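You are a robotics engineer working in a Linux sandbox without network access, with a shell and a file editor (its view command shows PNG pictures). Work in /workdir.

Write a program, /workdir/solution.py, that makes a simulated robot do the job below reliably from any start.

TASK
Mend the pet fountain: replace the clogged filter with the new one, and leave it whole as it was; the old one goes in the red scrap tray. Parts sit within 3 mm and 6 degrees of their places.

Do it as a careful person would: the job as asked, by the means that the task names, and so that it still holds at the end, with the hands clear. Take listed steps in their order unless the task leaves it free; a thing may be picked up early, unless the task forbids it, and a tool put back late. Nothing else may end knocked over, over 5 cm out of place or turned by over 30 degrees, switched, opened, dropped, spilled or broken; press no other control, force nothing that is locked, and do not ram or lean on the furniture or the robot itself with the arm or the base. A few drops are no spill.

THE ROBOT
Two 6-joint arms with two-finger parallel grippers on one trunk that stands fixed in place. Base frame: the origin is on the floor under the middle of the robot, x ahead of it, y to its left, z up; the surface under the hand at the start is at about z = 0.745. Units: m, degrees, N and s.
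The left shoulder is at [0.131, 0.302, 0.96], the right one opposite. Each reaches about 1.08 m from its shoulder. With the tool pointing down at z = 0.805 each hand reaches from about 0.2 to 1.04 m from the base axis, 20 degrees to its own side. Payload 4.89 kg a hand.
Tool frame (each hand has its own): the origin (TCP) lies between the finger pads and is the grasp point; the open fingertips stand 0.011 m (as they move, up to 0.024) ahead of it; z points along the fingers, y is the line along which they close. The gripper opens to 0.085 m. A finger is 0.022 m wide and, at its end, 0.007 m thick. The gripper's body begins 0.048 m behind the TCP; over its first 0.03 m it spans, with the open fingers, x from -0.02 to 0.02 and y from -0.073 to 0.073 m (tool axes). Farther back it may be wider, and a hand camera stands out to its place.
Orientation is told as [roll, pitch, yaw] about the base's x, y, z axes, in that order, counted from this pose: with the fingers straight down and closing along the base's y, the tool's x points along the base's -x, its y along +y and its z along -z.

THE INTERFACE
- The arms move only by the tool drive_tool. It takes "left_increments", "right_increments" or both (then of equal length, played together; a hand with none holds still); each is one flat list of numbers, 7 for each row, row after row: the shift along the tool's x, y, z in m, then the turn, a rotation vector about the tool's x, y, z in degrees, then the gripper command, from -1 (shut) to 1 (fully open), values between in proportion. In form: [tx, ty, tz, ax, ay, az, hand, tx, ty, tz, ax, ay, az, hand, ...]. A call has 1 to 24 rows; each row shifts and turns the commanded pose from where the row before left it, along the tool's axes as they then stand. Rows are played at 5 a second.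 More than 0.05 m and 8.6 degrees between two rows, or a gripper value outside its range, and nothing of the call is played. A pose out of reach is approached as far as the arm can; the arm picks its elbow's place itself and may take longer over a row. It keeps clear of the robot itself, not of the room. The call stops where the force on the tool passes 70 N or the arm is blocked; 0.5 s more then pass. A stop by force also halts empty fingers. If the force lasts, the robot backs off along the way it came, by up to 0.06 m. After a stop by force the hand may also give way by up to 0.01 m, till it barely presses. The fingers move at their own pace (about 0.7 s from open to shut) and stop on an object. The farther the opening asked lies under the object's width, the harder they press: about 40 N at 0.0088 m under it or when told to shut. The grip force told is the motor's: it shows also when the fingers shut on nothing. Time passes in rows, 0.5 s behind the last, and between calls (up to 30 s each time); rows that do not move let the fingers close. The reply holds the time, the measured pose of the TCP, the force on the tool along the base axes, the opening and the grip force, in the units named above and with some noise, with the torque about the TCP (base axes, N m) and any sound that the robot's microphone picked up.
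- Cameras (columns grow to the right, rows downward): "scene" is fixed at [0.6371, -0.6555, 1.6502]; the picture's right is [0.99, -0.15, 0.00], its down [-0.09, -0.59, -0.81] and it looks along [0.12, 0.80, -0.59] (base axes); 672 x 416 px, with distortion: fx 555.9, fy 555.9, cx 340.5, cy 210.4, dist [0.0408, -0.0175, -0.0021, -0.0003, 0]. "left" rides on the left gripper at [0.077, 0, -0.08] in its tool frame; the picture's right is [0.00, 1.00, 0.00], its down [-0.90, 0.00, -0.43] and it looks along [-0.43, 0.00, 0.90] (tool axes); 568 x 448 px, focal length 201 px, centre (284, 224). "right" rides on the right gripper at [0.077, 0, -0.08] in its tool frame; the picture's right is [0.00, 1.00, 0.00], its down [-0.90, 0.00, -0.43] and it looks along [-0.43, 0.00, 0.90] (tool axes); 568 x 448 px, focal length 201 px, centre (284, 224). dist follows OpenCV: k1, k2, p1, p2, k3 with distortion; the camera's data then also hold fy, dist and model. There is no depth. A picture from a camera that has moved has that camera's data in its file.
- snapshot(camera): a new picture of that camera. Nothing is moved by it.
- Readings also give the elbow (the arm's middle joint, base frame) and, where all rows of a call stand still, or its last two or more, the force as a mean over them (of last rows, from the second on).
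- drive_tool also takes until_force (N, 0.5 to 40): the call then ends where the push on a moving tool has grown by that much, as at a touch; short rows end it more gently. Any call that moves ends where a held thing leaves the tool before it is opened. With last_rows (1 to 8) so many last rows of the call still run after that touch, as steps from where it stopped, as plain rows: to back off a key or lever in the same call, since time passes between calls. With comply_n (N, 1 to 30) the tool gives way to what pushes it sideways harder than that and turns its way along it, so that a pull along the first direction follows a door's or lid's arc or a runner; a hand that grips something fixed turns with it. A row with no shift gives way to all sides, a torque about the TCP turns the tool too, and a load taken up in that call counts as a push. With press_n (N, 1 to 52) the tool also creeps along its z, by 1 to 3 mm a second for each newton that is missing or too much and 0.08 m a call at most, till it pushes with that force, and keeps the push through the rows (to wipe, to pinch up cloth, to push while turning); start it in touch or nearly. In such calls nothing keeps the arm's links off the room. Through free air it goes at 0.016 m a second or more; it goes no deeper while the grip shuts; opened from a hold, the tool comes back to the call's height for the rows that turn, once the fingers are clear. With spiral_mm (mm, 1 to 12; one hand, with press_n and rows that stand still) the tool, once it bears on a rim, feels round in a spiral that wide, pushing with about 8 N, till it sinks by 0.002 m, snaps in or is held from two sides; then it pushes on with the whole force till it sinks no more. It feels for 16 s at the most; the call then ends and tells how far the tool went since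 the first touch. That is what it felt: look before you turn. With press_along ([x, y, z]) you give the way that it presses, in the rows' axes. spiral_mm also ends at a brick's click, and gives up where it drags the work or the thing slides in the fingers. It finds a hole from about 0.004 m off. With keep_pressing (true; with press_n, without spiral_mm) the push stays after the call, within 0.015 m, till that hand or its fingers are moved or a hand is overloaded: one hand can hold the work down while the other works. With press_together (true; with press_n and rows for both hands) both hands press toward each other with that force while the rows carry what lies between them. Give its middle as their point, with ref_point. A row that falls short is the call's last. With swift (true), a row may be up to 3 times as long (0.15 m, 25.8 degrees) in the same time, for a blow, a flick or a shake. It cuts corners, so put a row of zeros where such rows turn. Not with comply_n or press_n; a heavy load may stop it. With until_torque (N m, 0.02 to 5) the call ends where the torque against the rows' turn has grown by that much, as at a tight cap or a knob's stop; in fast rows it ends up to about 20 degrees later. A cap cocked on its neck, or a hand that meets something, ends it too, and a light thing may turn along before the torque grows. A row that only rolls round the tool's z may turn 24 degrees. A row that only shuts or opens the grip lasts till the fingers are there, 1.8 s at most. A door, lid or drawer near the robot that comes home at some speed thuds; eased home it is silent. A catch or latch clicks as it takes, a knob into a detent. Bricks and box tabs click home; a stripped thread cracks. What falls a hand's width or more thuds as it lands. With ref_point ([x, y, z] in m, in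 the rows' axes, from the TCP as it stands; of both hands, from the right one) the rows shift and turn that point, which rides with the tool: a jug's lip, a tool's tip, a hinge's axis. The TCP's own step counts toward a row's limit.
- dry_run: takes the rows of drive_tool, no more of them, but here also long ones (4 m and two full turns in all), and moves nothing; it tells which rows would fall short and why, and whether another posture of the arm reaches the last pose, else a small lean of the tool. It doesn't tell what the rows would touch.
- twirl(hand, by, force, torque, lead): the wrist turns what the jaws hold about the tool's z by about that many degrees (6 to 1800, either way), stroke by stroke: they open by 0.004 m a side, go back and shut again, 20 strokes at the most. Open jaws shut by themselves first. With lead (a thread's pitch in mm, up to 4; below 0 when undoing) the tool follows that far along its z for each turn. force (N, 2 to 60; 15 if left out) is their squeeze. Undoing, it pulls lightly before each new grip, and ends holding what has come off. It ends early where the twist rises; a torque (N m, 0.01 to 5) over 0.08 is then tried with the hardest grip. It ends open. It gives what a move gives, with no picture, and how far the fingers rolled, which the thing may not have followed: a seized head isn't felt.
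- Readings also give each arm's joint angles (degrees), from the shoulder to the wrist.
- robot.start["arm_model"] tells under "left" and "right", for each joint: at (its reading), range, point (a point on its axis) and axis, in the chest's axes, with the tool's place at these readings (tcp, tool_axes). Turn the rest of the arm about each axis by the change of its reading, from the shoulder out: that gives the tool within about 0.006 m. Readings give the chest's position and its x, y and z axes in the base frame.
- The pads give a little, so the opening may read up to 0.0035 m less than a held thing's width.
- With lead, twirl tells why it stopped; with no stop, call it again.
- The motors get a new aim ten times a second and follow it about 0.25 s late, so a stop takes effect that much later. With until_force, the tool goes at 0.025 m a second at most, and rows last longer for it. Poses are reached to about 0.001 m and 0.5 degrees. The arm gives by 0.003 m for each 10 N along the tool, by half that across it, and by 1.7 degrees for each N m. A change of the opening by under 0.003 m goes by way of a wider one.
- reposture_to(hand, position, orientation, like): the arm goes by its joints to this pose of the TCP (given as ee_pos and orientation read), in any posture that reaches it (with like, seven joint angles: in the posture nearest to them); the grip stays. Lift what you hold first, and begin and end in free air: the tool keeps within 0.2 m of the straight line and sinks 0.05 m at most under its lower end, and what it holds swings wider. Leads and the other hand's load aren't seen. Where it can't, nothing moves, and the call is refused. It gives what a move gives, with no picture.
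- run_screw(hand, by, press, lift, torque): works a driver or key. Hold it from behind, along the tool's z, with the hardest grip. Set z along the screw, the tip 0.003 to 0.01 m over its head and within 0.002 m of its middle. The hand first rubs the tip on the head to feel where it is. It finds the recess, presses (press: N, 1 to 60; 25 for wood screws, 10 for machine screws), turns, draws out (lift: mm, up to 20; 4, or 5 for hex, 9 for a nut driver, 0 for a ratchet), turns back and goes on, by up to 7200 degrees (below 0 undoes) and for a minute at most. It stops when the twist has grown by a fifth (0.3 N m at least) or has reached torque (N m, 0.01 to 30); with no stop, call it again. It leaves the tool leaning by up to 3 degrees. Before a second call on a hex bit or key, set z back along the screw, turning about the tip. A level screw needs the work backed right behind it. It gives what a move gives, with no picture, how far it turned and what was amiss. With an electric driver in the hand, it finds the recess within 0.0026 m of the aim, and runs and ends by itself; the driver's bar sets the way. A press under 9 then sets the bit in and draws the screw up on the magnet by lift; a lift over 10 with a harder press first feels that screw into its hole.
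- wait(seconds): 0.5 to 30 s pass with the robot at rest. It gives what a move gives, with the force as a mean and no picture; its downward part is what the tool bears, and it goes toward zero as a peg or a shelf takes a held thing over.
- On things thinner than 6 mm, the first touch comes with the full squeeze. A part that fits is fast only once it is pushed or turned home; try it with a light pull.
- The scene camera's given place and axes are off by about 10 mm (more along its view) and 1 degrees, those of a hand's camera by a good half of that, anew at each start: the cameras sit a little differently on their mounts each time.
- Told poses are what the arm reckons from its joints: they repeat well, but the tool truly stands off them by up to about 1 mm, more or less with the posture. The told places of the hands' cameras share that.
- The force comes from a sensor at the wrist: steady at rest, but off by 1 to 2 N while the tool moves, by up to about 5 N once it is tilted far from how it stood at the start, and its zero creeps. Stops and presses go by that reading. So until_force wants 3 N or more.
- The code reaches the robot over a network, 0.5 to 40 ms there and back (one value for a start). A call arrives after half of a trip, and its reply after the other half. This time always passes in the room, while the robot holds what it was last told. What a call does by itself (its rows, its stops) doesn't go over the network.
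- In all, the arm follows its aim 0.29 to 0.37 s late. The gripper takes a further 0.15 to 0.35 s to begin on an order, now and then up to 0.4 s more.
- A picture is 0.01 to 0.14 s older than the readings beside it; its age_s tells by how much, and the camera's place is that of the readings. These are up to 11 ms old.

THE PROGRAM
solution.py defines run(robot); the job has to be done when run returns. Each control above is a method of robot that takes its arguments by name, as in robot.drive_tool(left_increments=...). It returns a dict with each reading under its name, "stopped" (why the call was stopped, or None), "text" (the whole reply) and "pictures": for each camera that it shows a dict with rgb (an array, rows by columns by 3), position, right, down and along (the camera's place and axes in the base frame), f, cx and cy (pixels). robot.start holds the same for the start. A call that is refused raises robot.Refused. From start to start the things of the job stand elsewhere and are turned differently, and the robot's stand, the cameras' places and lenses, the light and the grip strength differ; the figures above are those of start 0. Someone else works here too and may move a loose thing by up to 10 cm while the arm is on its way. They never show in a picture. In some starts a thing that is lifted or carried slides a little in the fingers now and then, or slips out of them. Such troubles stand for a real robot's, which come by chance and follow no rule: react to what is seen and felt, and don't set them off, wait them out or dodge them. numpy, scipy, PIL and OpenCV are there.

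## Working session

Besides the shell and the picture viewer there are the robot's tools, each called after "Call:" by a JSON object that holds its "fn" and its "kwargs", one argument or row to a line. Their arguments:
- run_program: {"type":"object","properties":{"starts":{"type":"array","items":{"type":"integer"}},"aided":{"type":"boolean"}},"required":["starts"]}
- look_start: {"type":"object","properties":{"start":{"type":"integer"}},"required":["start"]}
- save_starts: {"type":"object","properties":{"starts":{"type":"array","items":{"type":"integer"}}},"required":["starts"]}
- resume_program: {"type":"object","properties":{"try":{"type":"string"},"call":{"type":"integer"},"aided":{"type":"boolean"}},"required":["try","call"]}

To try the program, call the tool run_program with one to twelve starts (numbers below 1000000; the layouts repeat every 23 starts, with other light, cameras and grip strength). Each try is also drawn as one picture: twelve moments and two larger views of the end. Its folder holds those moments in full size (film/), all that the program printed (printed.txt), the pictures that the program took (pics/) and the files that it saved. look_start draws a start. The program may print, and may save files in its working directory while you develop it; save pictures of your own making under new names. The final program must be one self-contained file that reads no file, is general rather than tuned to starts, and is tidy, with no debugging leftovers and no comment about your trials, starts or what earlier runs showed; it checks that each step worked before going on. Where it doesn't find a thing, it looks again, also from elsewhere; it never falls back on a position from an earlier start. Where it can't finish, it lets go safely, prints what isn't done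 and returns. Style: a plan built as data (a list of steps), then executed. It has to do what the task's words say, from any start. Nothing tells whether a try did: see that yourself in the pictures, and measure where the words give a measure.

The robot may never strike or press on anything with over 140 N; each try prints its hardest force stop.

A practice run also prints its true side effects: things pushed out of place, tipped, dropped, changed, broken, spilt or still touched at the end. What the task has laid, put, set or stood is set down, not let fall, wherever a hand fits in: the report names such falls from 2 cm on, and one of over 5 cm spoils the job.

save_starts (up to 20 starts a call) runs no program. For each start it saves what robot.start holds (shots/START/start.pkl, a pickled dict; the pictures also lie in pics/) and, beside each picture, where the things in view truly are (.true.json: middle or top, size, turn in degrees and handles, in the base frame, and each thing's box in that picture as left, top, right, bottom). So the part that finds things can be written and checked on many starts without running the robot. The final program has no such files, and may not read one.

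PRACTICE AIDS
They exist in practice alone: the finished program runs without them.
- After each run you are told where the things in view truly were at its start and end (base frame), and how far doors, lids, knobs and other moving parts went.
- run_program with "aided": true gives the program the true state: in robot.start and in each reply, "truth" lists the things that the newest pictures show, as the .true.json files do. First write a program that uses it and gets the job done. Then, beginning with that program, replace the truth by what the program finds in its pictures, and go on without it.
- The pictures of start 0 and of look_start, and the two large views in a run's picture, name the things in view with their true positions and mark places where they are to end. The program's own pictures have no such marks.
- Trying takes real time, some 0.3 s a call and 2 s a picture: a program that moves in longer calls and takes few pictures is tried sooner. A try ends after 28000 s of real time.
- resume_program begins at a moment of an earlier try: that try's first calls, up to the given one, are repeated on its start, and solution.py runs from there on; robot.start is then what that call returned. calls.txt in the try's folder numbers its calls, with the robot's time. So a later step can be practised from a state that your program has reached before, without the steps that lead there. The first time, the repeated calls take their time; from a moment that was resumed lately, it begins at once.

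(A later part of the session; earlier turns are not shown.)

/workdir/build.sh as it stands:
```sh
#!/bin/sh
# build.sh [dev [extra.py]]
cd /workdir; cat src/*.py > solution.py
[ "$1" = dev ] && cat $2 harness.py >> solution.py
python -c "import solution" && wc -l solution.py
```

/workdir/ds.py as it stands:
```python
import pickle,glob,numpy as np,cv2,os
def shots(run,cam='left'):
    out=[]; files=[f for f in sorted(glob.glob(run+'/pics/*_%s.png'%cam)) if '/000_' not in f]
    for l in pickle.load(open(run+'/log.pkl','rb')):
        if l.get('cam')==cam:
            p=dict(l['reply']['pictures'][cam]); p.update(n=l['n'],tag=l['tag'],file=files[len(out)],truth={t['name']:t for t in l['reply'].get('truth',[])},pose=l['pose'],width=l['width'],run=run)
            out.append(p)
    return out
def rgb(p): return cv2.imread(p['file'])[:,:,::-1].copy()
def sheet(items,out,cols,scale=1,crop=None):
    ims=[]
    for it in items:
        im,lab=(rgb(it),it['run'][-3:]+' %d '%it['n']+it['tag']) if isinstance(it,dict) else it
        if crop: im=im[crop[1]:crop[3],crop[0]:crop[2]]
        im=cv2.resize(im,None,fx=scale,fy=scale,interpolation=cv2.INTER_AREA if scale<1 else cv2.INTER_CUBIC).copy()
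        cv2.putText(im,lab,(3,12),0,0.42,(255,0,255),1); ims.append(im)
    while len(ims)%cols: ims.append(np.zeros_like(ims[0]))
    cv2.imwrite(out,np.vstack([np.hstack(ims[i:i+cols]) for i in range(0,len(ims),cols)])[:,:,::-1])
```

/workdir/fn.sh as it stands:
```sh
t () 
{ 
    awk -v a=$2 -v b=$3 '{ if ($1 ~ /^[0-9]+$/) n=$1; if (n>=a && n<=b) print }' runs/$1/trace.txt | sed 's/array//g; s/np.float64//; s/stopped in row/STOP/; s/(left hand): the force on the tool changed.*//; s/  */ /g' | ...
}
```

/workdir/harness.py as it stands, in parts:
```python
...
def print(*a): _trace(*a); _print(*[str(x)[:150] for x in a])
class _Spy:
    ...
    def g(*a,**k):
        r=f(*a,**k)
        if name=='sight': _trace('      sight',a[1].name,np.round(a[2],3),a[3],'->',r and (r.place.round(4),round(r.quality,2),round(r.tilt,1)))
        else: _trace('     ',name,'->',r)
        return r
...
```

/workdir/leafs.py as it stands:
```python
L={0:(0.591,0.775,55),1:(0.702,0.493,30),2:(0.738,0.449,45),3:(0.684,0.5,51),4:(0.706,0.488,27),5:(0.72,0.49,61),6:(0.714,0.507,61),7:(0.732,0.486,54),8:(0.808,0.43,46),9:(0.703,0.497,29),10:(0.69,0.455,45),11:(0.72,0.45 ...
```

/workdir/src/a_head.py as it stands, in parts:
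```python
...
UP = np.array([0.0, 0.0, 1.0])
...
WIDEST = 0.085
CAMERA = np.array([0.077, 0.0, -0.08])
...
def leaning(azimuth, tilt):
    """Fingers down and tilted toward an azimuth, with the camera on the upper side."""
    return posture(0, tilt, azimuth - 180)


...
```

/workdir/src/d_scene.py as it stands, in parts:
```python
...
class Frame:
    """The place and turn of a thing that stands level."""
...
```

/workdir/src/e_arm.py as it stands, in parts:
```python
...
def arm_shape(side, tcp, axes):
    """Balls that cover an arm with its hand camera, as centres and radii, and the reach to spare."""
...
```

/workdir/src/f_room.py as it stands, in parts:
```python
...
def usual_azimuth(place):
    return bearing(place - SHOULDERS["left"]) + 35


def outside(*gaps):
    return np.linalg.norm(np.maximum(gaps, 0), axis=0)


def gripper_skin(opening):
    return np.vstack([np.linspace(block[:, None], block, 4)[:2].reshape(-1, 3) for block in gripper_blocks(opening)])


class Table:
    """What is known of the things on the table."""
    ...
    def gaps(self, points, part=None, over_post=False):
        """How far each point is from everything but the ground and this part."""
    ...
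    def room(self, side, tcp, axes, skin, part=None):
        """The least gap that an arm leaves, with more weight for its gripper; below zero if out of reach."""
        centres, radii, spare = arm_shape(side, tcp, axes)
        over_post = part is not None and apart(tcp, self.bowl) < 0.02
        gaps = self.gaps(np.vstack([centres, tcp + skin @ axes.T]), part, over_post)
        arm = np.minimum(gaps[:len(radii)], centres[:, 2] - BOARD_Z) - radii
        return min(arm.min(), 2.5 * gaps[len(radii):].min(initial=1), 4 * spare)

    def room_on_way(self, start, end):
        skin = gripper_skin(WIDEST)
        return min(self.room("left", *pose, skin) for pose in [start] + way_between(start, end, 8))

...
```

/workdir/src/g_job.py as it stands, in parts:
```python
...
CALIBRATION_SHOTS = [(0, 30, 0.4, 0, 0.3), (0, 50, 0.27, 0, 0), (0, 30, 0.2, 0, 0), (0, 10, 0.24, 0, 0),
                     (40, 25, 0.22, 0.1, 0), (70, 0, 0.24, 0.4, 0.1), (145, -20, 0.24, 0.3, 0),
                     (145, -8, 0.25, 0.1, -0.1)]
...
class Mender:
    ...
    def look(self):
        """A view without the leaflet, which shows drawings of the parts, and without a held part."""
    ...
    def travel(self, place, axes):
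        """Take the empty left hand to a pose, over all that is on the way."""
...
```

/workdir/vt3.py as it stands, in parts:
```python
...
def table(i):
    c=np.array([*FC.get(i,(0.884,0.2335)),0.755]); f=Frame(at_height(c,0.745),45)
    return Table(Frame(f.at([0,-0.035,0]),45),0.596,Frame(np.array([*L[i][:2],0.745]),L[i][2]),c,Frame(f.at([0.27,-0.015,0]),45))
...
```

```bash
cd /workdir; cat src/g_job.py
```

```text
# ---------------------------------------------------------------- the job

HIGH_Z, CLEAR_Z = 1.2, 0.915
RIGHT_REST = np.array([0.45, -0.3, 1.05])
# Places of the hand, and its azimuth, for a first look at the table.
LOOKOUTS = [((0.55, 0.12), 45), ((0.5, 0.35), 50), ((0.55, -0.05), 30)]
# Azimuth from the usual one, tilt, distance, and where the fountain is in the picture.
CALIBRATION_SHOTS = [(0, 30, 0.4, 0, 0.3), (0, 50, 0.27, 0, 0), (0, 30, 0.2, 0, 0), (0, 10, 0.24, 0, 0),
                     (40, 25, 0.22, 0.1, 0), (70, 0, 0.24, 0.4, 0.1), (145, -20, 0.24, 0.3, 0),
                     (145, -8, 0.25, 0.1, -0.1)]
# Places over the board, in its frame, from which to look for a part.
STATIONS = [(-0.28, -0.03), (-0.08, 0.0), (-0.22, 0.22), (-0.42, -0.08), (0.08, 0.0), (-0.15, -0.12)]


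def hanging(part):
    """How far below a part something may hang: the cage tends to cling to the disc."""
    return CAGE.height if part is DISC else 0.0


class Mender:
    def __init__(self, robot):
        self.robot = robot
        self.left, self.right = Arm(robot, "left"), Arm(robot, "right")
        self.mount, self.balance = np.zeros(6), 1.0
        self.table = self.leaflet_home = None
        self.part = None                # the part that the left hand took last,
        self.hold = np.zeros(3)         # its foot in the tool's frame,
        self.tilt = TILT                # and the hand's tilt that keeps it level

    # ------------------------------------------------------------ looking

    def snapshot(self):
        picture = self.robot.snapshot(camera="left")["pictures"]["left"]
        return View(picture, self.left.measured(), self.left.reading("width"), self.mount, self.balance)

    def look(self):
        """A view without the leaflet, which shows drawings of the parts, and without a held part."""
        view = self.snapshot()
        if self.left.holding:
            self.feel_hold(view)
            rim = self.held_foot() + SPOKES[::6] * (self.part.radius + 0.001)
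            view.hide(np.vstack([rim, rim + self.part.height * UP]))
        view.hide(self.table.leaflet.at(np.vstack(LEAFLET)))
        return view

    def held_foot(self):
        tcp, axes = self.left.measured()
        return tcp + axes @ self.hold

    def feel_hold(self, view):
        seen = sight(view, self.part, self.held_foot(), 0.015, 0.002)
        if seen:
            tcp, axes = self.left.measured()
            self.hold = axes.T @ (seen.place - tcp)

    def spot_bowl(self, view):
        """Follow the bowl; returns whether it was seen."""
        seen = sight(view, BOWL, self.table.bowl, 0.01, 0.0005) or sight(view, BOWL, self.table.bowl, 0.13, 0.0005)
        if seen:
            self.table.bowl = at_height(seen.place, self.table.bowl[2])
        return bool(seen)

    def overlook(self, which):
        """A view of the board and the leaflet from above."""
        along, back, turn = [(-0.2, 0.1, 20), (-0.33, 0.3, 5)][which]
        board = self.table.board
        self.travel(at_height(board.at([along, back, 0]), HIGH_Z), leaning(board.yaw + turn, 32))
        return self.snapshot()

    def spot_leaflet(self):
        for which in (1, 0):
            view = self.overlook(which)
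            leaflet = find_leaflet([view], self.table.board)
            if leaflet:
                view.hide(leaflet.at(np.vstack(LEAFLET)))
                self.table.leaflet = leaflet
                self.table.overviews.append(view)
                return leaflet
        raise Setback("the leaflet isn't to be seen")

    def search(self, part):
        """Look for a part from one station after another."""
        table = self.table
        for along, back in STATIONS:
            middle = table.board.at([along, back, 0.01])
            pose = part_grip(part, middle + 0.22 * UP, usual_azimuth(middle))
            if table.room("left", *pose, gripper_skin(WIDEST)) < 0.015:
                continue
            self.travel(*pose)
            view = self.look()
            self.spot_bowl(view)
            guesses = [(middle, 0.25), (middle + hanging(part) * UP, 0.25),
                       (table.seat(DISC), 0.09), (table.seat(part), 0.02)]
            found = [seen for guess, span in guesses if (seen := sight(view, part, guess, span, 0.006))]
            if found:
                return max(found, key=lambda seen: seen.quality).place
        raise Trouble(f"the {part.name} isn't to be found")

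    def locate(self, part, tilt=TILT):
        """Hover over a part till it is seen at rest; returns its place."""
        table = self.table
        for _ in range(8):
            guess = table.loose.get(part, table.seat(part))
            self.travel(*part_grip(part, guess + 0.11 * UP, table.best_lean(part, [guess], [tilt])[1], tilt))
            view = self.look()
            if part not in table.loose:
                self.spot_bowl(view)
            expected = table.loose.get(part, table.seat(part))
            seen = sight(view, part, expected, 0.02, 0.004) or sight(view, part, expected, 0.13, 0.004)
            place = table.note(part, seen.place if seen else self.search(part))
            if seen and apart(place, guess) < 0.004:
                return place
        raise Setback(f"the {part.name} doesn't come to rest")

    # ------------------------------------------------------------ moving

    def travel(self, place, axes):
        """Take the empty left hand to a pose, over all that is on the way."""
        arm = self.left
        way = []
        if apart(arm.place, place) > 0.015 or np.abs(arm.axes - axes).max() > 0.1:
            ways = [[(at_height(arm.place, max(arm.place[2], z)), arm.axes),
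                     (at_height(place, max(place[2], z)), axes)] for z in (CLEAR_Z, 1.05, HIGH_Z)]
            way = max(ways, key=lambda way: min(self.table.room_on_way(*way), 0.02))
        for pose in way + [(place, axes)]:
            if np.linalg.norm(pose[0] - arm.place) > 0.003 or np.abs(pose[1] - arm.axes).max() > 0.02:
                arm.go(*pose)

    def carry(self, foot, azimuth=None, step=0.03, **guards):
        """Move the held part, level, to a place; returns whether a touch ended the move."""
        if azimuth is None:
            return self.left.go(foot - self.left.axes @ self.hold, None, step, **guards)
        axes = leaning(azimuth, self.tilt)
        return self.left.go(foot - axes @ self.hold, axes, step, **guards)

    def lift(self):
        self.carry(at_height(self.left.place + self.left.axes @ self.hold, CARRY_Z + hanging(self.part)), step=0.015)

    def pick(self, part, tilt=TILT):
        """Grip a part wherever it is and lift it over the post's height."""
        table, arm = self.table, self.left
        if not arm.holding:
            arm.opening = min(part.waist + 0.022, WIDEST)
            foot = self.locate(part, tilt)
            room, azimuth, _ = table.best_lean(part, [foot], [tilt])
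            if room <= 0:
                raise Trouble(f"the hand can't get at the {part.name}")
            for height, guards in ((0.045, {}), (0.0, {"step": 0.005, "until_force": 6})):
                if arm.go(*part_grip(part, foot + height * UP, azimuth, tilt), **guards):
                    arm.go(arm.place + 0.05 * UP)
                    raise Setback(f"the fingers met something by the {part.name}")
                seen = sight(self.look(), part, foot, 0.015, 0.003)
                if not seen or apart(seen.place, foot) > 0.004:
                    raise Setback(f"the {part.name} has moved")
                foot = table.note(part, seen.place)
            tcp, axes = arm.measured()
            width = arm.open_to(part.waist - 0.009)
            if abs(width - part.waist + 0.001) > 0.004 or arm.reading("finger_force") < 10:
                arm.open_to(part.waist + 0.022)
                raise Setback(f"the fingers didn't shut on the {part.name}")
            self.part, self.hold, self.tilt = part, axes.T @ (foot - tcp) * [1, 0, 1], tilt
            arm.holding, table.loose[part] = True, foot
        self.lift()

    def lower(self, part):
        """Bring the held part down on a free spot; returns where it touched."""
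        spot = self.table.free_spot(part)
        self.carry(at_height(spot, CARRY_Z + hanging(part)), self.table.best_lean(part, [spot], [self.tilt])[1])
        self.look()
        self.carry(spot + (hanging(part) + 0.012) * UP, step=0.02)
        if not self.carry(spot - 0.012 * UP, step=0.004, until_force=3):
            raise Setback(f"the {part.name} met no ground")
        return self.held_foot()

    def let_go(self, part):
        """Open and rise; returns where the part is seen to stand."""
        foot = self.table.note(part, self.held_foot())
        self.left.open_to(part.waist + 0.02)
        self.left.go(self.left.place + 0.08 * UP, step=0.02)
        seen = sight(self.look(), part, foot, 0.02, 0.004)
        if not seen:
            self.table.loose[part] = foot
            raise Setback(f"the {part.name} doesn't stand where it was put")
        self.table.note(part, seen.place)
        return seen.place

    def slide_on(self, part):
        """Slide the held part down the post to its seat."""
        table, over = self.table, CARRY_Z + hanging(part)
        azimuth = table.best_lean(part, [table.seat(part)])[1]
        for side in (0, 40, -40):
            self.carry(at_height(table.bowl, over) - (part.radius + 0.05) * heading(azimuth + side), azimuth)
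            if self.spot_bowl(self.look()):
                break
        else:
            raise Setback("the bowl isn't to be seen")
        self.carry(at_height(table.bowl, over), azimuth)
        for _ in range(5):
            view = self.look()
            if part is not DISC:
                self.spot_bowl(view)
            error = (table.bowl - self.held_foot()) * FLAT
            if np.linalg.norm(error) > 0.0003:
                self.left.go(self.left.place + error)
            if np.linalg.norm(error) < 0.001:
                break
        arm, force = self.left, 15 if part is SPOUT else 8
        for feeling in (False, True, True):
            if feeling:
                arm.play([np.zeros(6)] * 2, press_n=force, spiral_mm=4, press_along=list(-arm.axes[2]))
            drop = self.held_foot()[2] - table.seat(part)[2]
            if drop > 0.003:
                arm.go(arm.place - (drop + 0.008) * UP, step=0.005, until_force=force)
            if self.held_foot()[2] < table.seat(part)[2] + 0.003:
                break
        else:
            self.lift()
            raise Setback(f"the {part.name} didn't slide down the post")
        place = self.let_go(part)
        if part in table.loose:
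            raise Setback(f"the {part.name} isn't in its seat")
        return place

    def slide_leaflet(self, goal):
        """Take the leaflet by its near edge with the right hand and slide it along the table."""
        table, arm = self.table, self.right
        start = self.spot_leaflet()
        arm.opening = 0.05
        tcp, axes = leaflet_grip(start, 0.08)
        arm.go(tcp + 0.05 * UP, axes)
        try:
            arm.go(tcp, axes)
            if apart(start.place, self.spot_leaflet().place) > 0.01:
                raise Setback("the leaflet has moved")
            if arm.go(*leaflet_grip(start), step=0.005, until_force=6) or not 0.001 < arm.open_to(0) < 0.01:
                raise Setback("the fingers missed the leaflet's edge")
            arm.holding, self.leaflet_home = True, self.leaflet_home or start
            for share in (1 / 3, 2 / 3, 1):
                stage = Frame(start.place + share * (goal.place - start.place), start.yaw + share * (goal.yaw - start.yaw))
                if arm.go(*leaflet_grip(stage), step=0.005, turn=2, until_force=20):
                    raise Setback("the leaflet caught on something")
        finally:
            arm.open_to(0.05)
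            arm.go(arm.place - 0.08 * arm.axes[:, 2], step=0.02)
            arm.go(arm.place + 0.05 * UP)
            arm.go(RIGHT_REST, posture(0, 0, 0))
        now = self.spot_leaflet()
        if apart(now.place, goal.place) > 0.025 or abs(now.yaw - goal.yaw) > 8:
            raise Setback("the leaflet didn't follow the hand")

    # ------------------------------------------------------------ the steps

    def first_look(self):
        self.right.go(RIGHT_REST)
        self.left.go(at_height(self.left.place, HIGH_Z))
        for place, azimuth in LOOKOUTS:
            self.left.go(np.array([*place, HIGH_Z]), leaning(azimuth, 35))
            view = self.snapshot()
            board = find_board([view])
            leaflet = board and find_leaflet([view], board)
            if not leaflet:
                continue
            balance = grey_balance(view, board)
            view.rgb *= balance
            self.balance = self.balance * balance
            view.hide(leaflet.at(np.vstack(LEAFLET)))
            bowl, tray = find_fountain(view, board), find_tray([view], board)
            if bowl is not None and tray:
                return Table(board, table_depth([view], board), leaflet, bowl, tray)
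        raise Trouble("the fountain, its board, the tray and the leaflet aren't all to be found")

    def survey(self):
        self.table = table = self.first_look()
        views = []
        for turn, tilt, distance, right, up in CALIBRATION_SHOTS:
            axes = leaning(usual_azimuth(table.bowl) + turn, tilt)
            sight_line = axes @ (np.array([-0.43, right, 0.9]) + up * np.array([0.9, 0, 0.43]))
            tcp = table.bowl + 0.085 * UP - distance * sight_line - axes @ CAMERA
            if table.room("left", tcp, axes, gripper_skin(WIDEST)) > 0.02:
                self.travel(tcp, axes)
                views.append(self.look())
        calibration = fit_mount(views, table.bowl)
        if calibration is None:
            raise Setback("the camera couldn't be calibrated")
        self.mount, table.bowl = calibration[0], calibration[1] - DISC.seat * UP
        views = [self.overlook(which) for which in (0, 1)]
        table.board = find_board(views) or table.board
        table.leaflet = find_leaflet(views, table.board) or table.leaflet
        for view in views:
            view.hide(table.leaflet.at(np.vstack(LEAFLET)))
        table.tray = find_tray(views, table.board) or table.tray
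        table.depth, table.overviews = table_depth(views, table.board), views

    def clear_way(self):
        if self.leaflet_home or self.table.scrap_lean()[0] < 0.02:
            self.slide_leaflet(self.table.leaflet_siding())

    def find(self, part):
        self.table.note(part, self.search(part))

    def take_off(self, part):
        self.pick(part)
        self.lower(part)
        self.let_go(part)

    def take_off_cage(self):
        table = self.table
        if CAGE not in table.loose:
            self.travel(*part_grip(CAGE, table.seat(CAGE) + 0.11 * UP, usual_azimuth(table.bowl)))
            view = self.look()
            self.spot_bowl(view)
            if sight(view, OLD_FILTER, table.seat(OLD_FILTER), 0.01, 0.002):
                table.loose[CAGE] = table.ground(table.loose[DISC])
                return
        self.take_off(CAGE)

    def scrap(self, part):
        table = self.table
        if not self.left.holding and table.in_tray(self.locate(part)):
            return
        self.pick(part, table.scrap_lean()[2])
        self.carry(table.way_to_tray()[0], table.best_lean(part, table.way_to_tray()[:1], [self.tilt])[1])
        table.tray = find_tray([self.look()], table.board) or table.tray
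        half_way, over, floor = table.way_to_tray()
        room, azimuth, _ = table.best_lean(part, [half_way, over, floor], [self.tilt])
        if room <= 0:
            raise Trouble("the arm can't get to the tray")
        self.carry(over, azimuth)
        tray = find_tray([self.look()], table.board)
        if not tray or apart(tray.place, table.tray.place) > 0.016:
            raise Setback("the tray has moved")
        if not self.carry(floor - 0.01 * UP, step=0.004, until_force=3) or self.held_foot()[2] > floor[2] + 0.006:
            raise Setback(f"the {part.name} didn't reach the tray's floor")
        foot = table.note(part, self.held_foot())
        self.left.open_to(part.waist + 0.01)
        self.left.go(self.left.place - 0.05 * self.left.axes[:, 2] + 0.02 * UP, step=0.015)
        seen = sight(self.look(), part, foot, 0.03, 0.003)
        self.carry(half_way + 0.02 * UP)
        if not (seen and table.in_tray(seen.place)):
            raise Setback(f"the {part.name} isn't seen in the tray")

    def fit(self, part):
        if part in self.table.loose:
            self.pick(part)
            self.slide_on(part)

    def fit_cage(self):
        """The cage may stand under the disc; if it clings to that, both go on together."""
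        table = self.table
        if self.left.holding:
            self.lower(self.part)
            self.let_go(self.part)
        disc = self.locate(DISC)
        if disc[2] > table.ground(disc)[2] + 0.02:
            self.pick(DISC)
            table.loose[CAGE] = table.ground(table.loose[DISC])
            disc = self.lower(DISC)
            if disc[2] > table.ground(disc)[2] + 0.02:
                table.loose[CAGE] = table.ground(disc)
                self.lift()
                if self.slide_on(DISC)[2] < table.seat(DISC)[2] - 0.0022:
                    raise Setback("the cage isn't under the disc")
                del table.loose[CAGE]
                return
            self.let_go(DISC)
        self.fit(CAGE)

    def put_leaflet_back(self):
        if self.leaflet_home:
            self.slide_leaflet(self.leaflet_home)
            self.leaflet_home = None
        else:
            self.overlook(0)

    def withdraw(self):
        """Set down what is held, put the leaflet back if it has room, and clear the hands."""
        if self.left.holding:
            self.lift()
            self.lower(self.part)
            self.left.open_to(WIDEST)
        self.left.go(at_height(self.left.place, max(self.left.place[2], CLEAR_Z)))
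        if self.table and all(self.table.ground(place)[2] == BOARD_Z for place in self.table.loose.values()):
            self.put_leaflet_back()


PLAN = [
    ("survey the table and calibrate the camera", Mender.survey),
    ("slide the leaflet out of the arm's way", Mender.clear_way),
    ("find the new filter", Mender.find, NEW_FILTER),
    ("take off the spout", Mender.take_off, SPOUT),
    ("take off the dome", Mender.take_off, DOME),
    ("take off the disc", Mender.take_off, DISC),
    ("take off the cage", Mender.take_off_cage),
    ("lay the clogged filter in the scrap tray", Mender.scrap, OLD_FILTER),
    ("fit the new filter", Mender.fit, NEW_FILTER),
    ("fit the cage", Mender.fit_cage),
    ("fit the disc", Mender.fit, DISC),
    ("fit the dome", Mender.fit, DOME),
    ("push the spout home", Mender.fit, SPOUT),
    ("put the leaflet back", Mender.put_leaflet_back),
]
TRIES = 6


def carry_out(mender, words, action, *arguments):
    for _ in range(TRIES):
        try:
            return action(mender, *arguments)
        except Setback as setback:
            print(f"Again: {words}, as {setback}.")
    raise Trouble(f"{TRIES} tries have failed")


def run(robot):
    mender = Mender(robot)
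    for number, step in enumerate(PLAN):
        try:
            carry_out(mender, *step)
        except (Trouble, robot.Refused) as trouble:
            print(f"Stopped, as {trouble}. Not done: " + "; ".join(words for words, *_ in PLAN[number:]) + ".")
            try:
                mender.withdraw()
            except (Trouble, Setback, robot.Refused) as trouble:
                print(f"Couldn't tidy up, as {trouble}.")
            return
    print("The fountain is whole, with the new filter; the clogged one lies in the scrap tray.")
```

```bash
cd /workdir; . ./fn.sh; cat harness.py; cat vt.py; cat x_fall.py; cat runs/023_start5/printed.txt; t 023_start5 0 45 150
```

```text
# ======== development harness
import pickle as _pk, sys as _sys, traceback as _tb
_F=[]
_print=print
def _trace(*a): _F.append(' '.join(str(x) for x in a))
def print(*a): _trace(*a); _print(*[str(x)[:150] for x in a])
class _Spy:
    def __init__(s, robot):
        s._r=robot; s.start=robot.start; s.Refused=robot.Refused; s.log=[]; s.last=robot.start; s.n=0; s.truth={}
        s._keep('start',{},robot.start,'start')
    def _tag(s):
        f=_sys._getframe(2); out=[]
        while f and f.f_code.co_name not in('run','_real_run'):
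            n=f.f_code.co_name
            if n not in('carry_out','play','go','look','<listcomp>','<genexpr>'):
                p=f.f_locals.get('part'); out.append(n+('(%s)'%p.name.split()[0] if hasattr(p,'name') else ''))
            f=f.f_back
        return '/'.join(out[::-1])
    def _keep(s,what,k,r,tag):
        d={a:b for a,b in r.items() if a!='pictures'}
        d['pictures']={c:{a:b for a,b in p.items() if a!='rgb'} for c,p in r.get('pictures',{}).items()}
        for t in r.get('truth',[]): s.truth[t['name']]=t
        e=dict(n=s.n,tag=tag,reply=d,what=what,args=k)
        if what=='snapshot':
            c=k['camera']; e['cam']=c
            if c!='scene': e.update(pose=(np.array(s.last[c+'_ee_pos']),posture(*s.last[c+'_orientation'])),width=s.last[c+'_width'])
        elif 'clock' in r and what!='start':
            s.last=r; a='right' if 'right_increments' in k else 'left'; e['side']=a
            extra=['!'+l[:170] for l in r['text'].split('\n') if not l.startswith(('left_','right_','chest','clock','hardest','left joints','right joints','truth','stopped'))]
            _trace('%3d %5.1f'%(s.n,r['clock']),a[0],tag,r[a+'_ee_pos'],'F',r[a+'_force'],'w',r[a+'_width'],r[a+'_finger_force'],{x:y for x,y in k.items() if 'incr' not in x} or '',(r['stopped'] or '')[:70],*extra)
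        s.log.append(e); s.n+=1
    def __getattr__(s,name):
        def call(**k):
            tag=s._tag(); r=getattr(s._r,name)(**k); s._keep(name,k,r,tag); return r
        return call
def _watch(name):
    f=globals()[name]
    def g(*a,**k):
        r=f(*a,**k)
        if name=='sight': _trace('      sight',a[1].name,np.round(a[2],3),a[3],'->',r and (r.place.round(4),round(r.quality,2),round(r.tilt,1)))
        else: _trace('     ',name,'->',r)
        return r
    globals()[name]=g
for _n in ('sight','find_board','find_leaflet','find_tray','find_fountain'):
    if _n in globals(): _watch(_n)
_real_run=run
def run(robot):
    np.set_printoptions(suppress=True,precision=4,linewidth=200)
    spy=_Spy(robot)
    try: _real_run(spy)
    except Exception: _trace(_tb.format_exc()); _print(_tb.format_exc()[-500:])
    finally:
        _pk.dump(spy.log,open('log.pkl','wb')); open('trace.txt','w').write('\n'.join(_F)+'\n')
import ds,pickle,sys,time,numpy as np
exec(''.join(open('src/'+f).read() for f in sorted(ds.os.listdir('src')) if f[0] in 'abcdefg' and f.endswith('.py')))
np.set_printoptions(suppress=True,linewidth=200)
CAL=pickle.load(open('my/cal.pkl','rb')); BAL={}
def view(s):
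    run=s['run']; m=CAL[run]
    if run not in BAL:
        q=[x for x in ds.shots(run) if x['tag']=='cal'][6]; v=View({**q,'rgb':ds.rgb(q)},q['pose'],q['width'],m[:6],1)
        P=square(at_height(m[6:9],0.755)-0.15*heading(45)-0.03*heading(135),0.06,0.003); g=np.median(v.sample(v.rgb,P)[v.sees(P)],0); BAL[run]=g.mean()/g
    return View({**s,'rgb':ds.rgb(s)},s['pose'],s['width'],m[:6],BAL[run])
NAMES={'yellow spout':SPOUT,'blue fountain dome':DOME,'drinking disc':DISC,'filter cage':CAGE,'clogged filter':OLD_FILTER,'new filter':NEW_FILTER,'pet fountain bowl':BOWL}
def true(s,name):
    t=s['truth'][name]; return np.array([*t['centre'][:2],t['foot_top_z'][0]])
try: RC=pickle.load(open('my/rc.pkl','rb'))
except Exception: RC={}
def runcal(run):
    if run not in RC:
        S=ds.shots(run); mk=lambda s,m,b:View({**s,'rgb':ds.rgb(s)},s['pose'],s['width'],m,b)
        v=mk(S[0],np.zeros(6),1); b=find_board([v]); bal=grey_balance(v,b); v=mk(S[0],np.zeros(6),bal)
        v.hide(find_leaflet([v],b).at(np.vstack(LEAFLET)))
        m=fit_mount([mk(s,np.zeros(6),bal) for s in S if s['tag'].endswith('survey/snapshot')],find_fountain(v,b))
        RC[run]=(m[0],bal,m[1]-DISC.seat*UP); pickle.dump(RC,open('my/rc.pkl','wb'))
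    return RC[run]
_old_view=view
def view(s):
    if s['run'] in CAL: return _old_view(s)
    m,b,_=runcal(s['run']); return View({**s,'rgb':ds.rgb(s)},s['pose'],s['width'],m,b)
def crop(s,p,half=0.05,step=0.0004,gain=1.0):
    v=view(s); return (np.clip(v.sample(v.rgb,square(p,half,step))*gain,0,255).astype(np.uint8),s['run'][-3:]+' %d '%s['n']+s['tag'][-26:-9])


# ---- experiment: drop parts in odd poses and photograph them
TN={SPOUT:'yellow spout',DOME:'blue fountain dome',DISC:'drinking disc',CAGE:'filter cage',OLD_FILTER:'clogged filter',NEW_FILTER:'new filter'}
RNG=np.random.default_rng()
def photo(m,part):
    t=m.robot.truth[TN[part]]; c=np.array(t['centre']); az=usual_azimuth(c); ax=leaning(az,30)
    m.left.opening=WIDEST
    for a,b in ((0,0),(-0.06,0.09),(-0.06,-0.09),(0.07,0)):
        eye=c+0.2*UP+a*heading(az)+b*heading(az+90)
        if m.table.room('left',eye-ax@CAMERA,ax,gripper_skin(WIDEST))>0.01: m.travel(eye-ax@CAMERA,ax); m.snapshot()
        c=np.array(m.robot.truth[TN[part]]['centre'])
    t=m.robot.truth[TN[part]]; print(part.name,t['centre'],t['tilt'])
    m.table.loose[part]=m.table.ground(c)
def tumble(m,part):
    T=m.table; arm=m.left; foot=m.locate(part); arm.opening=part.waist+0.022
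    for t0 in (-35,-25,-15,0):
        room,az,_=max((T.room('left',*part_grip(part,foot,a,t0),gripper_skin(arm.opening),part),a,t0) for a in usual_azimuth(foot)+np.arange(100,200,15))
        if room>0.005: break
    m.travel(*part_grip(part,foot+0.13*UP,az,t0))
    if arm.go(*part_grip(part,foot,az,t0),step=0.005,until_force=6): print('touch',part.name,t0)
    tcp,ax=arm.measured(); arm.open_to(part.waist-0.009); arm.holding=True; m.part=part; m.tilt=t0; m.hold=ax.T@(foot-tcp); T.loose[part]=foot
    m.lift(); m.carry(at_height(foot,0.92))
    spot=T.free_spot(part); az=usual_azimuth(spot)+RNG.uniform(0,30)
    t1=RNG.uniform(55,68); ax=leaning(az,t1); arm.go(at_height(spot,0.92)-ax@m.hold,ax)
    z=RNG.uniform(0.8,0.87)
    while T.room('left',at_height(spot,z)-ax@m.hold,ax,gripper_skin(WIDEST),part)<0.02 and z<0.9: z+=0.01
    arm.go(at_height(spot,z)-ax@m.hold,ax)
    arm.open_to(WIDEST); arm.go(arm.place+0.08*UP); print(t0,round(t1),round(z,2))
    photo(m,part)
def cage_off(m):
    if CAGE not in m.table.loose and m.table.loose[DISC][2]<0.77: tumble(m,CAGE)
PLAN=[PLAN[0],PLAN[1],PLAN[2],('a',tumble,NEW_FILTER),('a',tumble,SPOUT),('a',tumble,DOME),PLAN[5],('c',cage_off),('a',lambda m: m.table.loose[DISC][2]>0.77 or CAGE in m.table.loose or 1/0),('a',tumble,OLD_FILTER)]
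Again: survey the table and calibrate the camera, as the camera couldn't be calibrated.
Again: survey the table and calibrate the camera, as the camera couldn't be calibrated.
Again: survey the table and calibrate the camera, as the camera couldn't be calibrated.
Again: survey the table and calibrate the camera, as the camera couldn't be calibrated.
Again: survey the table and calibrate the camera, as the camera couldn't be calibrated.
Again: survey the table and calibrate the camera, as the camera couldn't be calibrated.
Stopped, as 6 tries have failed. Not done: survey the table and calibrate the camera; slide the leaflet out of the arm's way; find the new filter; a; 
 1 2.0 r survey/first_look [0.4501, -0.3003, 1.0503] F [-0.4, 0.3, 0.0] w 0.0852 0.0 
 2 3.3 l survey/first_look [0.3899, 0.2701, 1.1999] F [0.3, 0.3, -0.4] w 0.0852 0.1 
 3 8.0 l survey/first_look [0.5507, 0.1197, 1.2002] F [-0.9, 1.1, -1.9] w 0.0852 0.0 
 find_board -> Frame(place=([0.8986, 0.2148, 0.745 ]), yaw=45.268800806630644)
 find_leaflet -> Frame(place=([0.7131, 0.487 , 0.745 ]), yaw=61.538192864756)
 find_fountain -> [0.8666 0.2348 0.755 ]
 find_tray -> Frame(place=([1.0581, 0.4039, 0.745 ]), yaw=43.13775742848304)
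 5 10.8 l survey/travel [0.7025, 0.1674, 1.1209] F [-1.1, 1.0, -0.5] w 0.0852 0.0 
 7 12.7 l survey/travel [0.8276, 0.2176, 0.9308] F [-1.5, 1.4, -0.9] w 0.0852 0.1 
 9 14.1 l survey/travel [0.8687, 0.2354, 0.9784] F [-0.7, 0.2, -1.0] w 0.0852 0.1 
 11 16.2 l survey/travel [0.8309, 0.2147, 0.9552] F [-0.4, 0.7, -1.0] w 0.0852 0.0 
Again: survey the table and calibrate the camera, as the camera couldn't be calibrated.
 13 17.1 r survey/first_look [0.45, -0.3003, 1.0502] F [-0.3, 0.2, -0.5] w 0.0852 0.0 
 14 19.1 l survey/first_look [0.8309, 0.2147, 1.2001] F [-1.5, 1.1, -1.7] w 0.0852 0.1 
 15 21.4 l survey/first_look [0.5504, 0.12, 1.2005] F [-1.1, 1.2, -1.9] w 0.0852 0.0 
 find_board -> Frame(place=([0.8976, 0.2146, 0.745 ]), yaw=45.2708173548634)
 find_leaflet -> Frame(place=([0.7127, 0.4874, 0.745 ]), yaw=61.83648138130896)
 find_fountain -> [0.8656 0.2366 0.755 ]
 find_tray -> Frame(place=([1.0719, 0.4161, 0.745 ]), yaw=42.51920534820107)
 17 24.1 l survey/travel [0.7016, 0.1698, 1.1206] F [-1.5, 1.3, -1.5] w 0.0852 0.1 
 19 26.0 l survey/travel [0.8268, 0.2207, 0.9311] F [-0.7, 1.1, -1.2] w 0.0852 0.0 
 21 27.4 l survey/travel [0.8678, 0.2375, 0.9791] F [-0.1, 0.7, -0.7] w 0.0852 0.1 
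 23 29.5 l survey/travel [0.8297, 0.2172, 0.9537] F [-1.1, 0.9, -1.2] w 0.0852 0.0 
Again: survey the table and calibrate the camera, as the camera couldn't be calibrated.
 25 30.4 r survey/first_look [0.4502, -0.3004, 1.05] F [-0.1, -0.1, 0.2] w 0.0852 0.1 
 26 32.4 l survey/first_look [0.8297, 0.2175, 1.2004] F [-0.8, 1.4, -1.2] w 0.0852 0.1 
 27 34.7 l survey/first_look [0.5499, 0.1207, 1.1999] F [-0.8, 1.4, -2.1] w 0.0852 0.2 
 find_board -> Frame(place=([0.8987, 0.2155, 0.745 ]), yaw=45.2528488815702)
 find_leaflet -> Frame(place=([0.713 , 0.4873, 0.745 ]), yaw=61.76756361280695)
 find_fountain -> [0.8647 0.2375 0.755 ]
 find_tray -> Frame(place=([1.0568, 0.4035, 0.745 ]), yaw=43.17827202701414)
 29 37.5 l survey/travel [0.7007, 0.1709, 1.1206] F [-1.1, 1.2, -1.4] w 0.0852 0.0 
 31 39.5 l survey/travel [0.8252, 0.2218, 0.9309] F [-1.4, 1.4, -1.0] w 0.0852 0.0 
 33 40.8 l survey/travel [0.8666, 0.2384, 0.9789] F [-0.1, 0.2, -0.7] w 0.0852 0.0 
 35 42.9 l survey/travel [0.8294, 0.2175, 0.9541] F [-0.8, 0.8, -1.0] w 0.0852 0.2 
Again: survey the table and calibrate the camera, as the camera couldn't be calibrated.
 37 43.8 r survey/first_look [0.4503, -0.3004, 1.05] F [-0.2, 0.4, -0.1] w 0.0852 0.0 
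 38 45.9 l survey/first_look [0.83, 0.218, 1.1997] F [-0.7, 0.7, -1.4] w 0.0852 0.1 
 39 48.2 l survey/first_look [0.5496, 0.1208, 1.1999] F [-1.0, 1.5, -1.5] w 0.0852 0.0 
 find_board -> Frame(place=([0.8986, 0.2155, 0.745 ]), yaw=45.321075639690164)
 find_leaflet -> Frame(place=([0.713 , 0.4879, 0.745 ]), yaw=61.77835745111595)
 find_fountain -> [0.8646 0.2355 0.755 ]
 find_tray -> Frame(place=([1.0737, 0.4176, 0.745 ]), yaw=43.13784884520172)
 41 51.0 l survey/travel [0.7004, 0.1694, 1.1207] F [-0.9, 1.4, -1.0] w 0.0852 0.0 
 43 52.9 l survey/travel [0.8252, 0.2195, 0.931] F [-0.7, 1.5, -1.2] w 0.0852 0.0 
 45 54.2 l survey/travel [0.8664, 0.2366, 0.9786] F [-0.6, 0.6, -0.5] w 0.0852 0.1 
```

```bash
cd /workdir; cat > /tmp/r1.py <<'E'
exec(open('vt.py').read())
T=Table(Frame(np.array([0.8986,0.2148,0.745]),45.3),0.6,Frame(np.array([0.7131,0.487,0.745]),61.5),np.array([0.8666,0.2348,0.755]),Frame(np.array([1.0581,0.4039,0.745]),43))
for turn,tilt,distance,right,up in CALIBRATION_SHOTS:
    axes = leaning(usual_azimuth(T.bowl) + turn, tilt)
    sl = axes @ (np.array([-0.43, right, 0.9]) + up * np.array([0.9, 0, 0.43]))
    tcp = T.bowl + 0.085 * UP - distance * sl - axes @ CAMERA
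    c,r,sp=arm_shape('left',tcp,axes); g=T.gaps(c)-r
    print(turn,tilt,tcp.round(3),round(T.room('left',tcp,axes,gripper_skin(WIDEST)),3),round(sp,3),g.reshape(6,12).min(1).round(3), T.gaps(tcp+gripper_skin(WIDEST)@axes.T).min().round(3))
E
python /tmp/r1.py; grep -c . runs/021_start5/trace.txt; . ./fn.sh; t 021_start5 0 25 150; cat vt3.py
```

```text
0 30 [0.703 0.168 1.121] 0.025 0.217 [0.025 0.028 0.238 0.283 0.229 0.275] 0.182
0 50 [0.774 0.197 0.975] 0.013 0.279 [0.039 0.028 0.013 0.142 0.16  0.216] 0.126
0 30 [0.827 0.219 0.931] 0.031 0.204 [0.031 0.046 0.062 0.108 0.132 0.15 ] 0.064
0 10 [0.869 0.236 0.978] 0.033 0.091 [0.033 0.048 0.167 0.185 0.174 0.187] 0.099
40 25 [0.831 0.215 0.954] 0.059 0.117 [0.059 0.074 0.164 0.192 0.152 0.171] 0.075
70 0 [0.77  0.236 0.986] 0.003 0.14 [0.003 0.018 0.175 0.178 0.196 0.167] 0.109
145 -20 [0.781 0.181 0.959] 0.008 0.215 [0.008 0.023 0.099 0.117 0.18  0.126] 0.093
145 -8 [0.792 0.226 0.966] 0.004 0.163 [0.004 0.019 0.138 0.139 0.174 0.131] 0.096
333
 1 2.1 r survey/first_look [0.4502, -0.3007, 1.0496] F [-0.6, 0.1, 0.0] w 0.0852 0.0 
 2 3.3 l survey/first_look [0.3897, 0.27, 1.1999] F [0.4, 0.4, -0.5] w 0.0852 0.1 
 3 7.8 l survey/first_look [0.55, 0.1197, 1.1997] F [-1.4, 1.3, -2.4] w 0.0852 0.0 
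 find_board -> Frame(place=([0.8981, 0.2148, 0.745 ]), yaw=45.19281545754913)
 find_leaflet -> Frame(place=([0.7133, 0.4871, 0.745 ]), yaw=61.64190366163656)
 find_fountain -> [0.8661 0.2368 0.755 ]
 find_tray -> Frame(place=([1.0576, 0.4034, 0.745 ]), yaw=43.13961659682471)
 5 10.6 l survey/travel [0.7019, 0.1693, 1.1209] F [-1.1, 0.8, -0.7] w 0.0852 0.0 
 7 12.5 l survey/travel [0.8273, 0.2202, 0.931] F [-1.2, 0.8, -0.6] w 0.0852 0.0 
 9 13.8 l survey/travel [0.8675, 0.2374, 0.9786] F [-0.6, 0.7, -1.1] w 0.0852 0.1 
 11 15.7 l survey/travel [0.8309, 0.2173, 0.9544] F [-0.8, 0.8, -1.1] w 0.0852 0.1 
 13 17.6 l survey/travel [0.7699, 0.2369, 0.9866] F [0.1, -0.3, -0.4] w 0.0852 0.1 
 15 20.5 l survey/travel [0.7808, 0.1818, 0.959] F [-0.2, 1.3, -0.2] w 0.0852 0.1 
 17 21.6 l survey/travel [0.7908, 0.2283, 0.9655] F [-0.3, -0.1, -0.3] w 0.0852 0.1 
 19 25.5 l survey/overlook/travel [0.6869, 0.1433, 1.2001] F [-1.6, 1.2, -1.9] w 0.0852 0.1 
 21 27.6 l survey/overlook/travel [0.4523, 0.1926, 1.2008] F [-1.1, 1.0, -1.8] w 0.0852 0.0 
 find_board -> Frame(place=([0.9077, 0.2098, 0.745 ]), yaw=44.809785066887414)
 find_leaflet -> Frame(place=([0.722 , 0.4894, 0.745 ]), yaw=60.60121703761709)
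 find_tray -> Frame(place=([1.0789, 0.4084, 0.745 ]), yaw=42.985279680834765)
 23 31.2 l clear_way/slide_leaflet/spot_leaflet/overlook/travel [0.462, 0.19, 1.1999] F [-2.0, 1.4, -1.6] w 0.0852 0.0 
 find_leaflet -> Frame(place=([0.7221, 0.4888, 0.745 ]), yaw=60.71328187422709)
 25 36.1 r clear_way/slide_leaflet [0.5963, 0.2486, 0.9475] F [0.1, -0.5, -1.6] w 0.0504 0.1 
from vt import *
from leafs import L
FC={0:(0.742,0.446),8:(0.919,0.198),14:(0.919,0.198),19:(0.849,0.339)}
def table(i):
    c=np.array([*FC.get(i,(0.884,0.2335)),0.755]); f=Frame(at_height(c,0.745),45)
    return Table(Frame(f.at([0,-0.035,0]),45),0.596,Frame(np.array([*L[i][:2],0.745]),L[i][2]),c,Frame(f.at([0.27,-0.015,0]),45))
if __name__=='__main__':
  E=np.empty((0,3))
  for i in L:
    T=table(i); t0=time.time(); home=T.leaflet
    a=('home',np.round(T.scrap_lean(),3),round(T.room('right',*leaflet_grip(home),E),3),round(T.room('right',*leaflet_grip(home,0.08),E),3))
    T.leaflet=T.leaflet_siding()
    print(i,*a,'siding',T.board.local(T.leaflet.place).round(3),np.round(T.scrap_lean(),3),round(T.room('right',*leaflet_grip(T.leaflet),E),3),'%.1f'%(time.time()-t0))
```

```bash
cd /workdir; python - <<'E'
import re
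p='src/g_job.py'; s=open(p).read()
old=s[s.index("        for turn, tilt, distance, right, up in CALIBRATION_SHOTS:"):s.index("        calibration = fit_mount")]
new='''        for turn, *shot in CALIBRATION_SHOTS:
            poses = [camera_pose(table.bowl + 0.085 * UP, turn + more, *shot) for more in (0, 20, 40, 60)]
            pose = table.roomiest(poses)
            if pose:
                self.travel(*pose)
                views.append(self.look())
'''
s=s.replace(old,new); open(p,'w').write(s)
p='src/f_room.py'; s=open(p).read()
s=s.replace('''def outside(*gaps):''','''def camera_pose(target, turn, tilt, distance, right=0.0, up=0.0):
    """The left tool's pose for seeing a target so far to the right and up in the picture."""
    axes = leaning(usual_azimuth(target) + turn, tilt)
    sight_line = axes @ (np.array([-0.43, right, 0.9]) + up * np.array([0.9, 0, 0.43]))
    return target - distance * sight_line - axes @ CAMERA, axes


def outside(*gaps):''')
s=s.replace('''    def room_on_way(''','''    def roomiest(self, poses):
        """The first of these poses of the open left hand that has ample room, else the best, or None."""
        rooms = [min(self.room("left", *pose, gripper_skin(WIDEST)), 0.02) for pose in poses]
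        return poses[int(np.argmax(rooms))] if max(rooms) > 0.005 else None

    def room_on_way(''')
open(p,'w').write(s)
E
cat > /tmp/r1.py <<'E'
from vt3 import *
for i in L:
  T=table(i); out=[]
  for turn,*shot in CALIBRATION_SHOTS:
    P=[camera_pose(T.bowl+0.085*UP,turn+m,*shot) for m in (0,20,40,60)]
    p=T.roomiest(P); out.append([k for k in range(4) if P[k] is p] or '-')
  print(i,*[o[0] for o in out],end=' | ')
E
cp /tmp/r1.py r1.py; python r1.py; ./build.sh dev
```

```text
0 0 0 0 0 0 0 0 0 | 1 0 0 0 0 0 2 1 2 | 2 0 0 0 0 0 2 1 2 | 3 0 0 0 0 0 2 1 2 | 4 0 0 0 0 0 2 1 2 | 5 0 1 0 0 0 2 1 2 | 6 0 0 0 0 0 2 1 2 | 7 0 0 0 0 0 2 1 2 | 8 1 1 1 1 0 3 2 3 | 9 0 0 0 0 0 2 1 2 | 10 0 0 0 0 0 2 1 2 | 11 0 0 0 0 0 2 1 2 | 12 0 0 0 0 0 2 1 2 | 13 0 0 0 0 0 2 1 2 | 14 1 1 1 1 0 3 2 3 | 15 0 0 0 0 0 2 1 2 | 17 0 0 0 0 0 2 1 2 | 18 0 0 0 0 0 2 1 2 | 19 0 0 0 0 0 0 0 0 | 20 0 0 0 0 0 2 1 2 | 22 0 0 0 0 0 2 1 2 | 1398 solution.py
```

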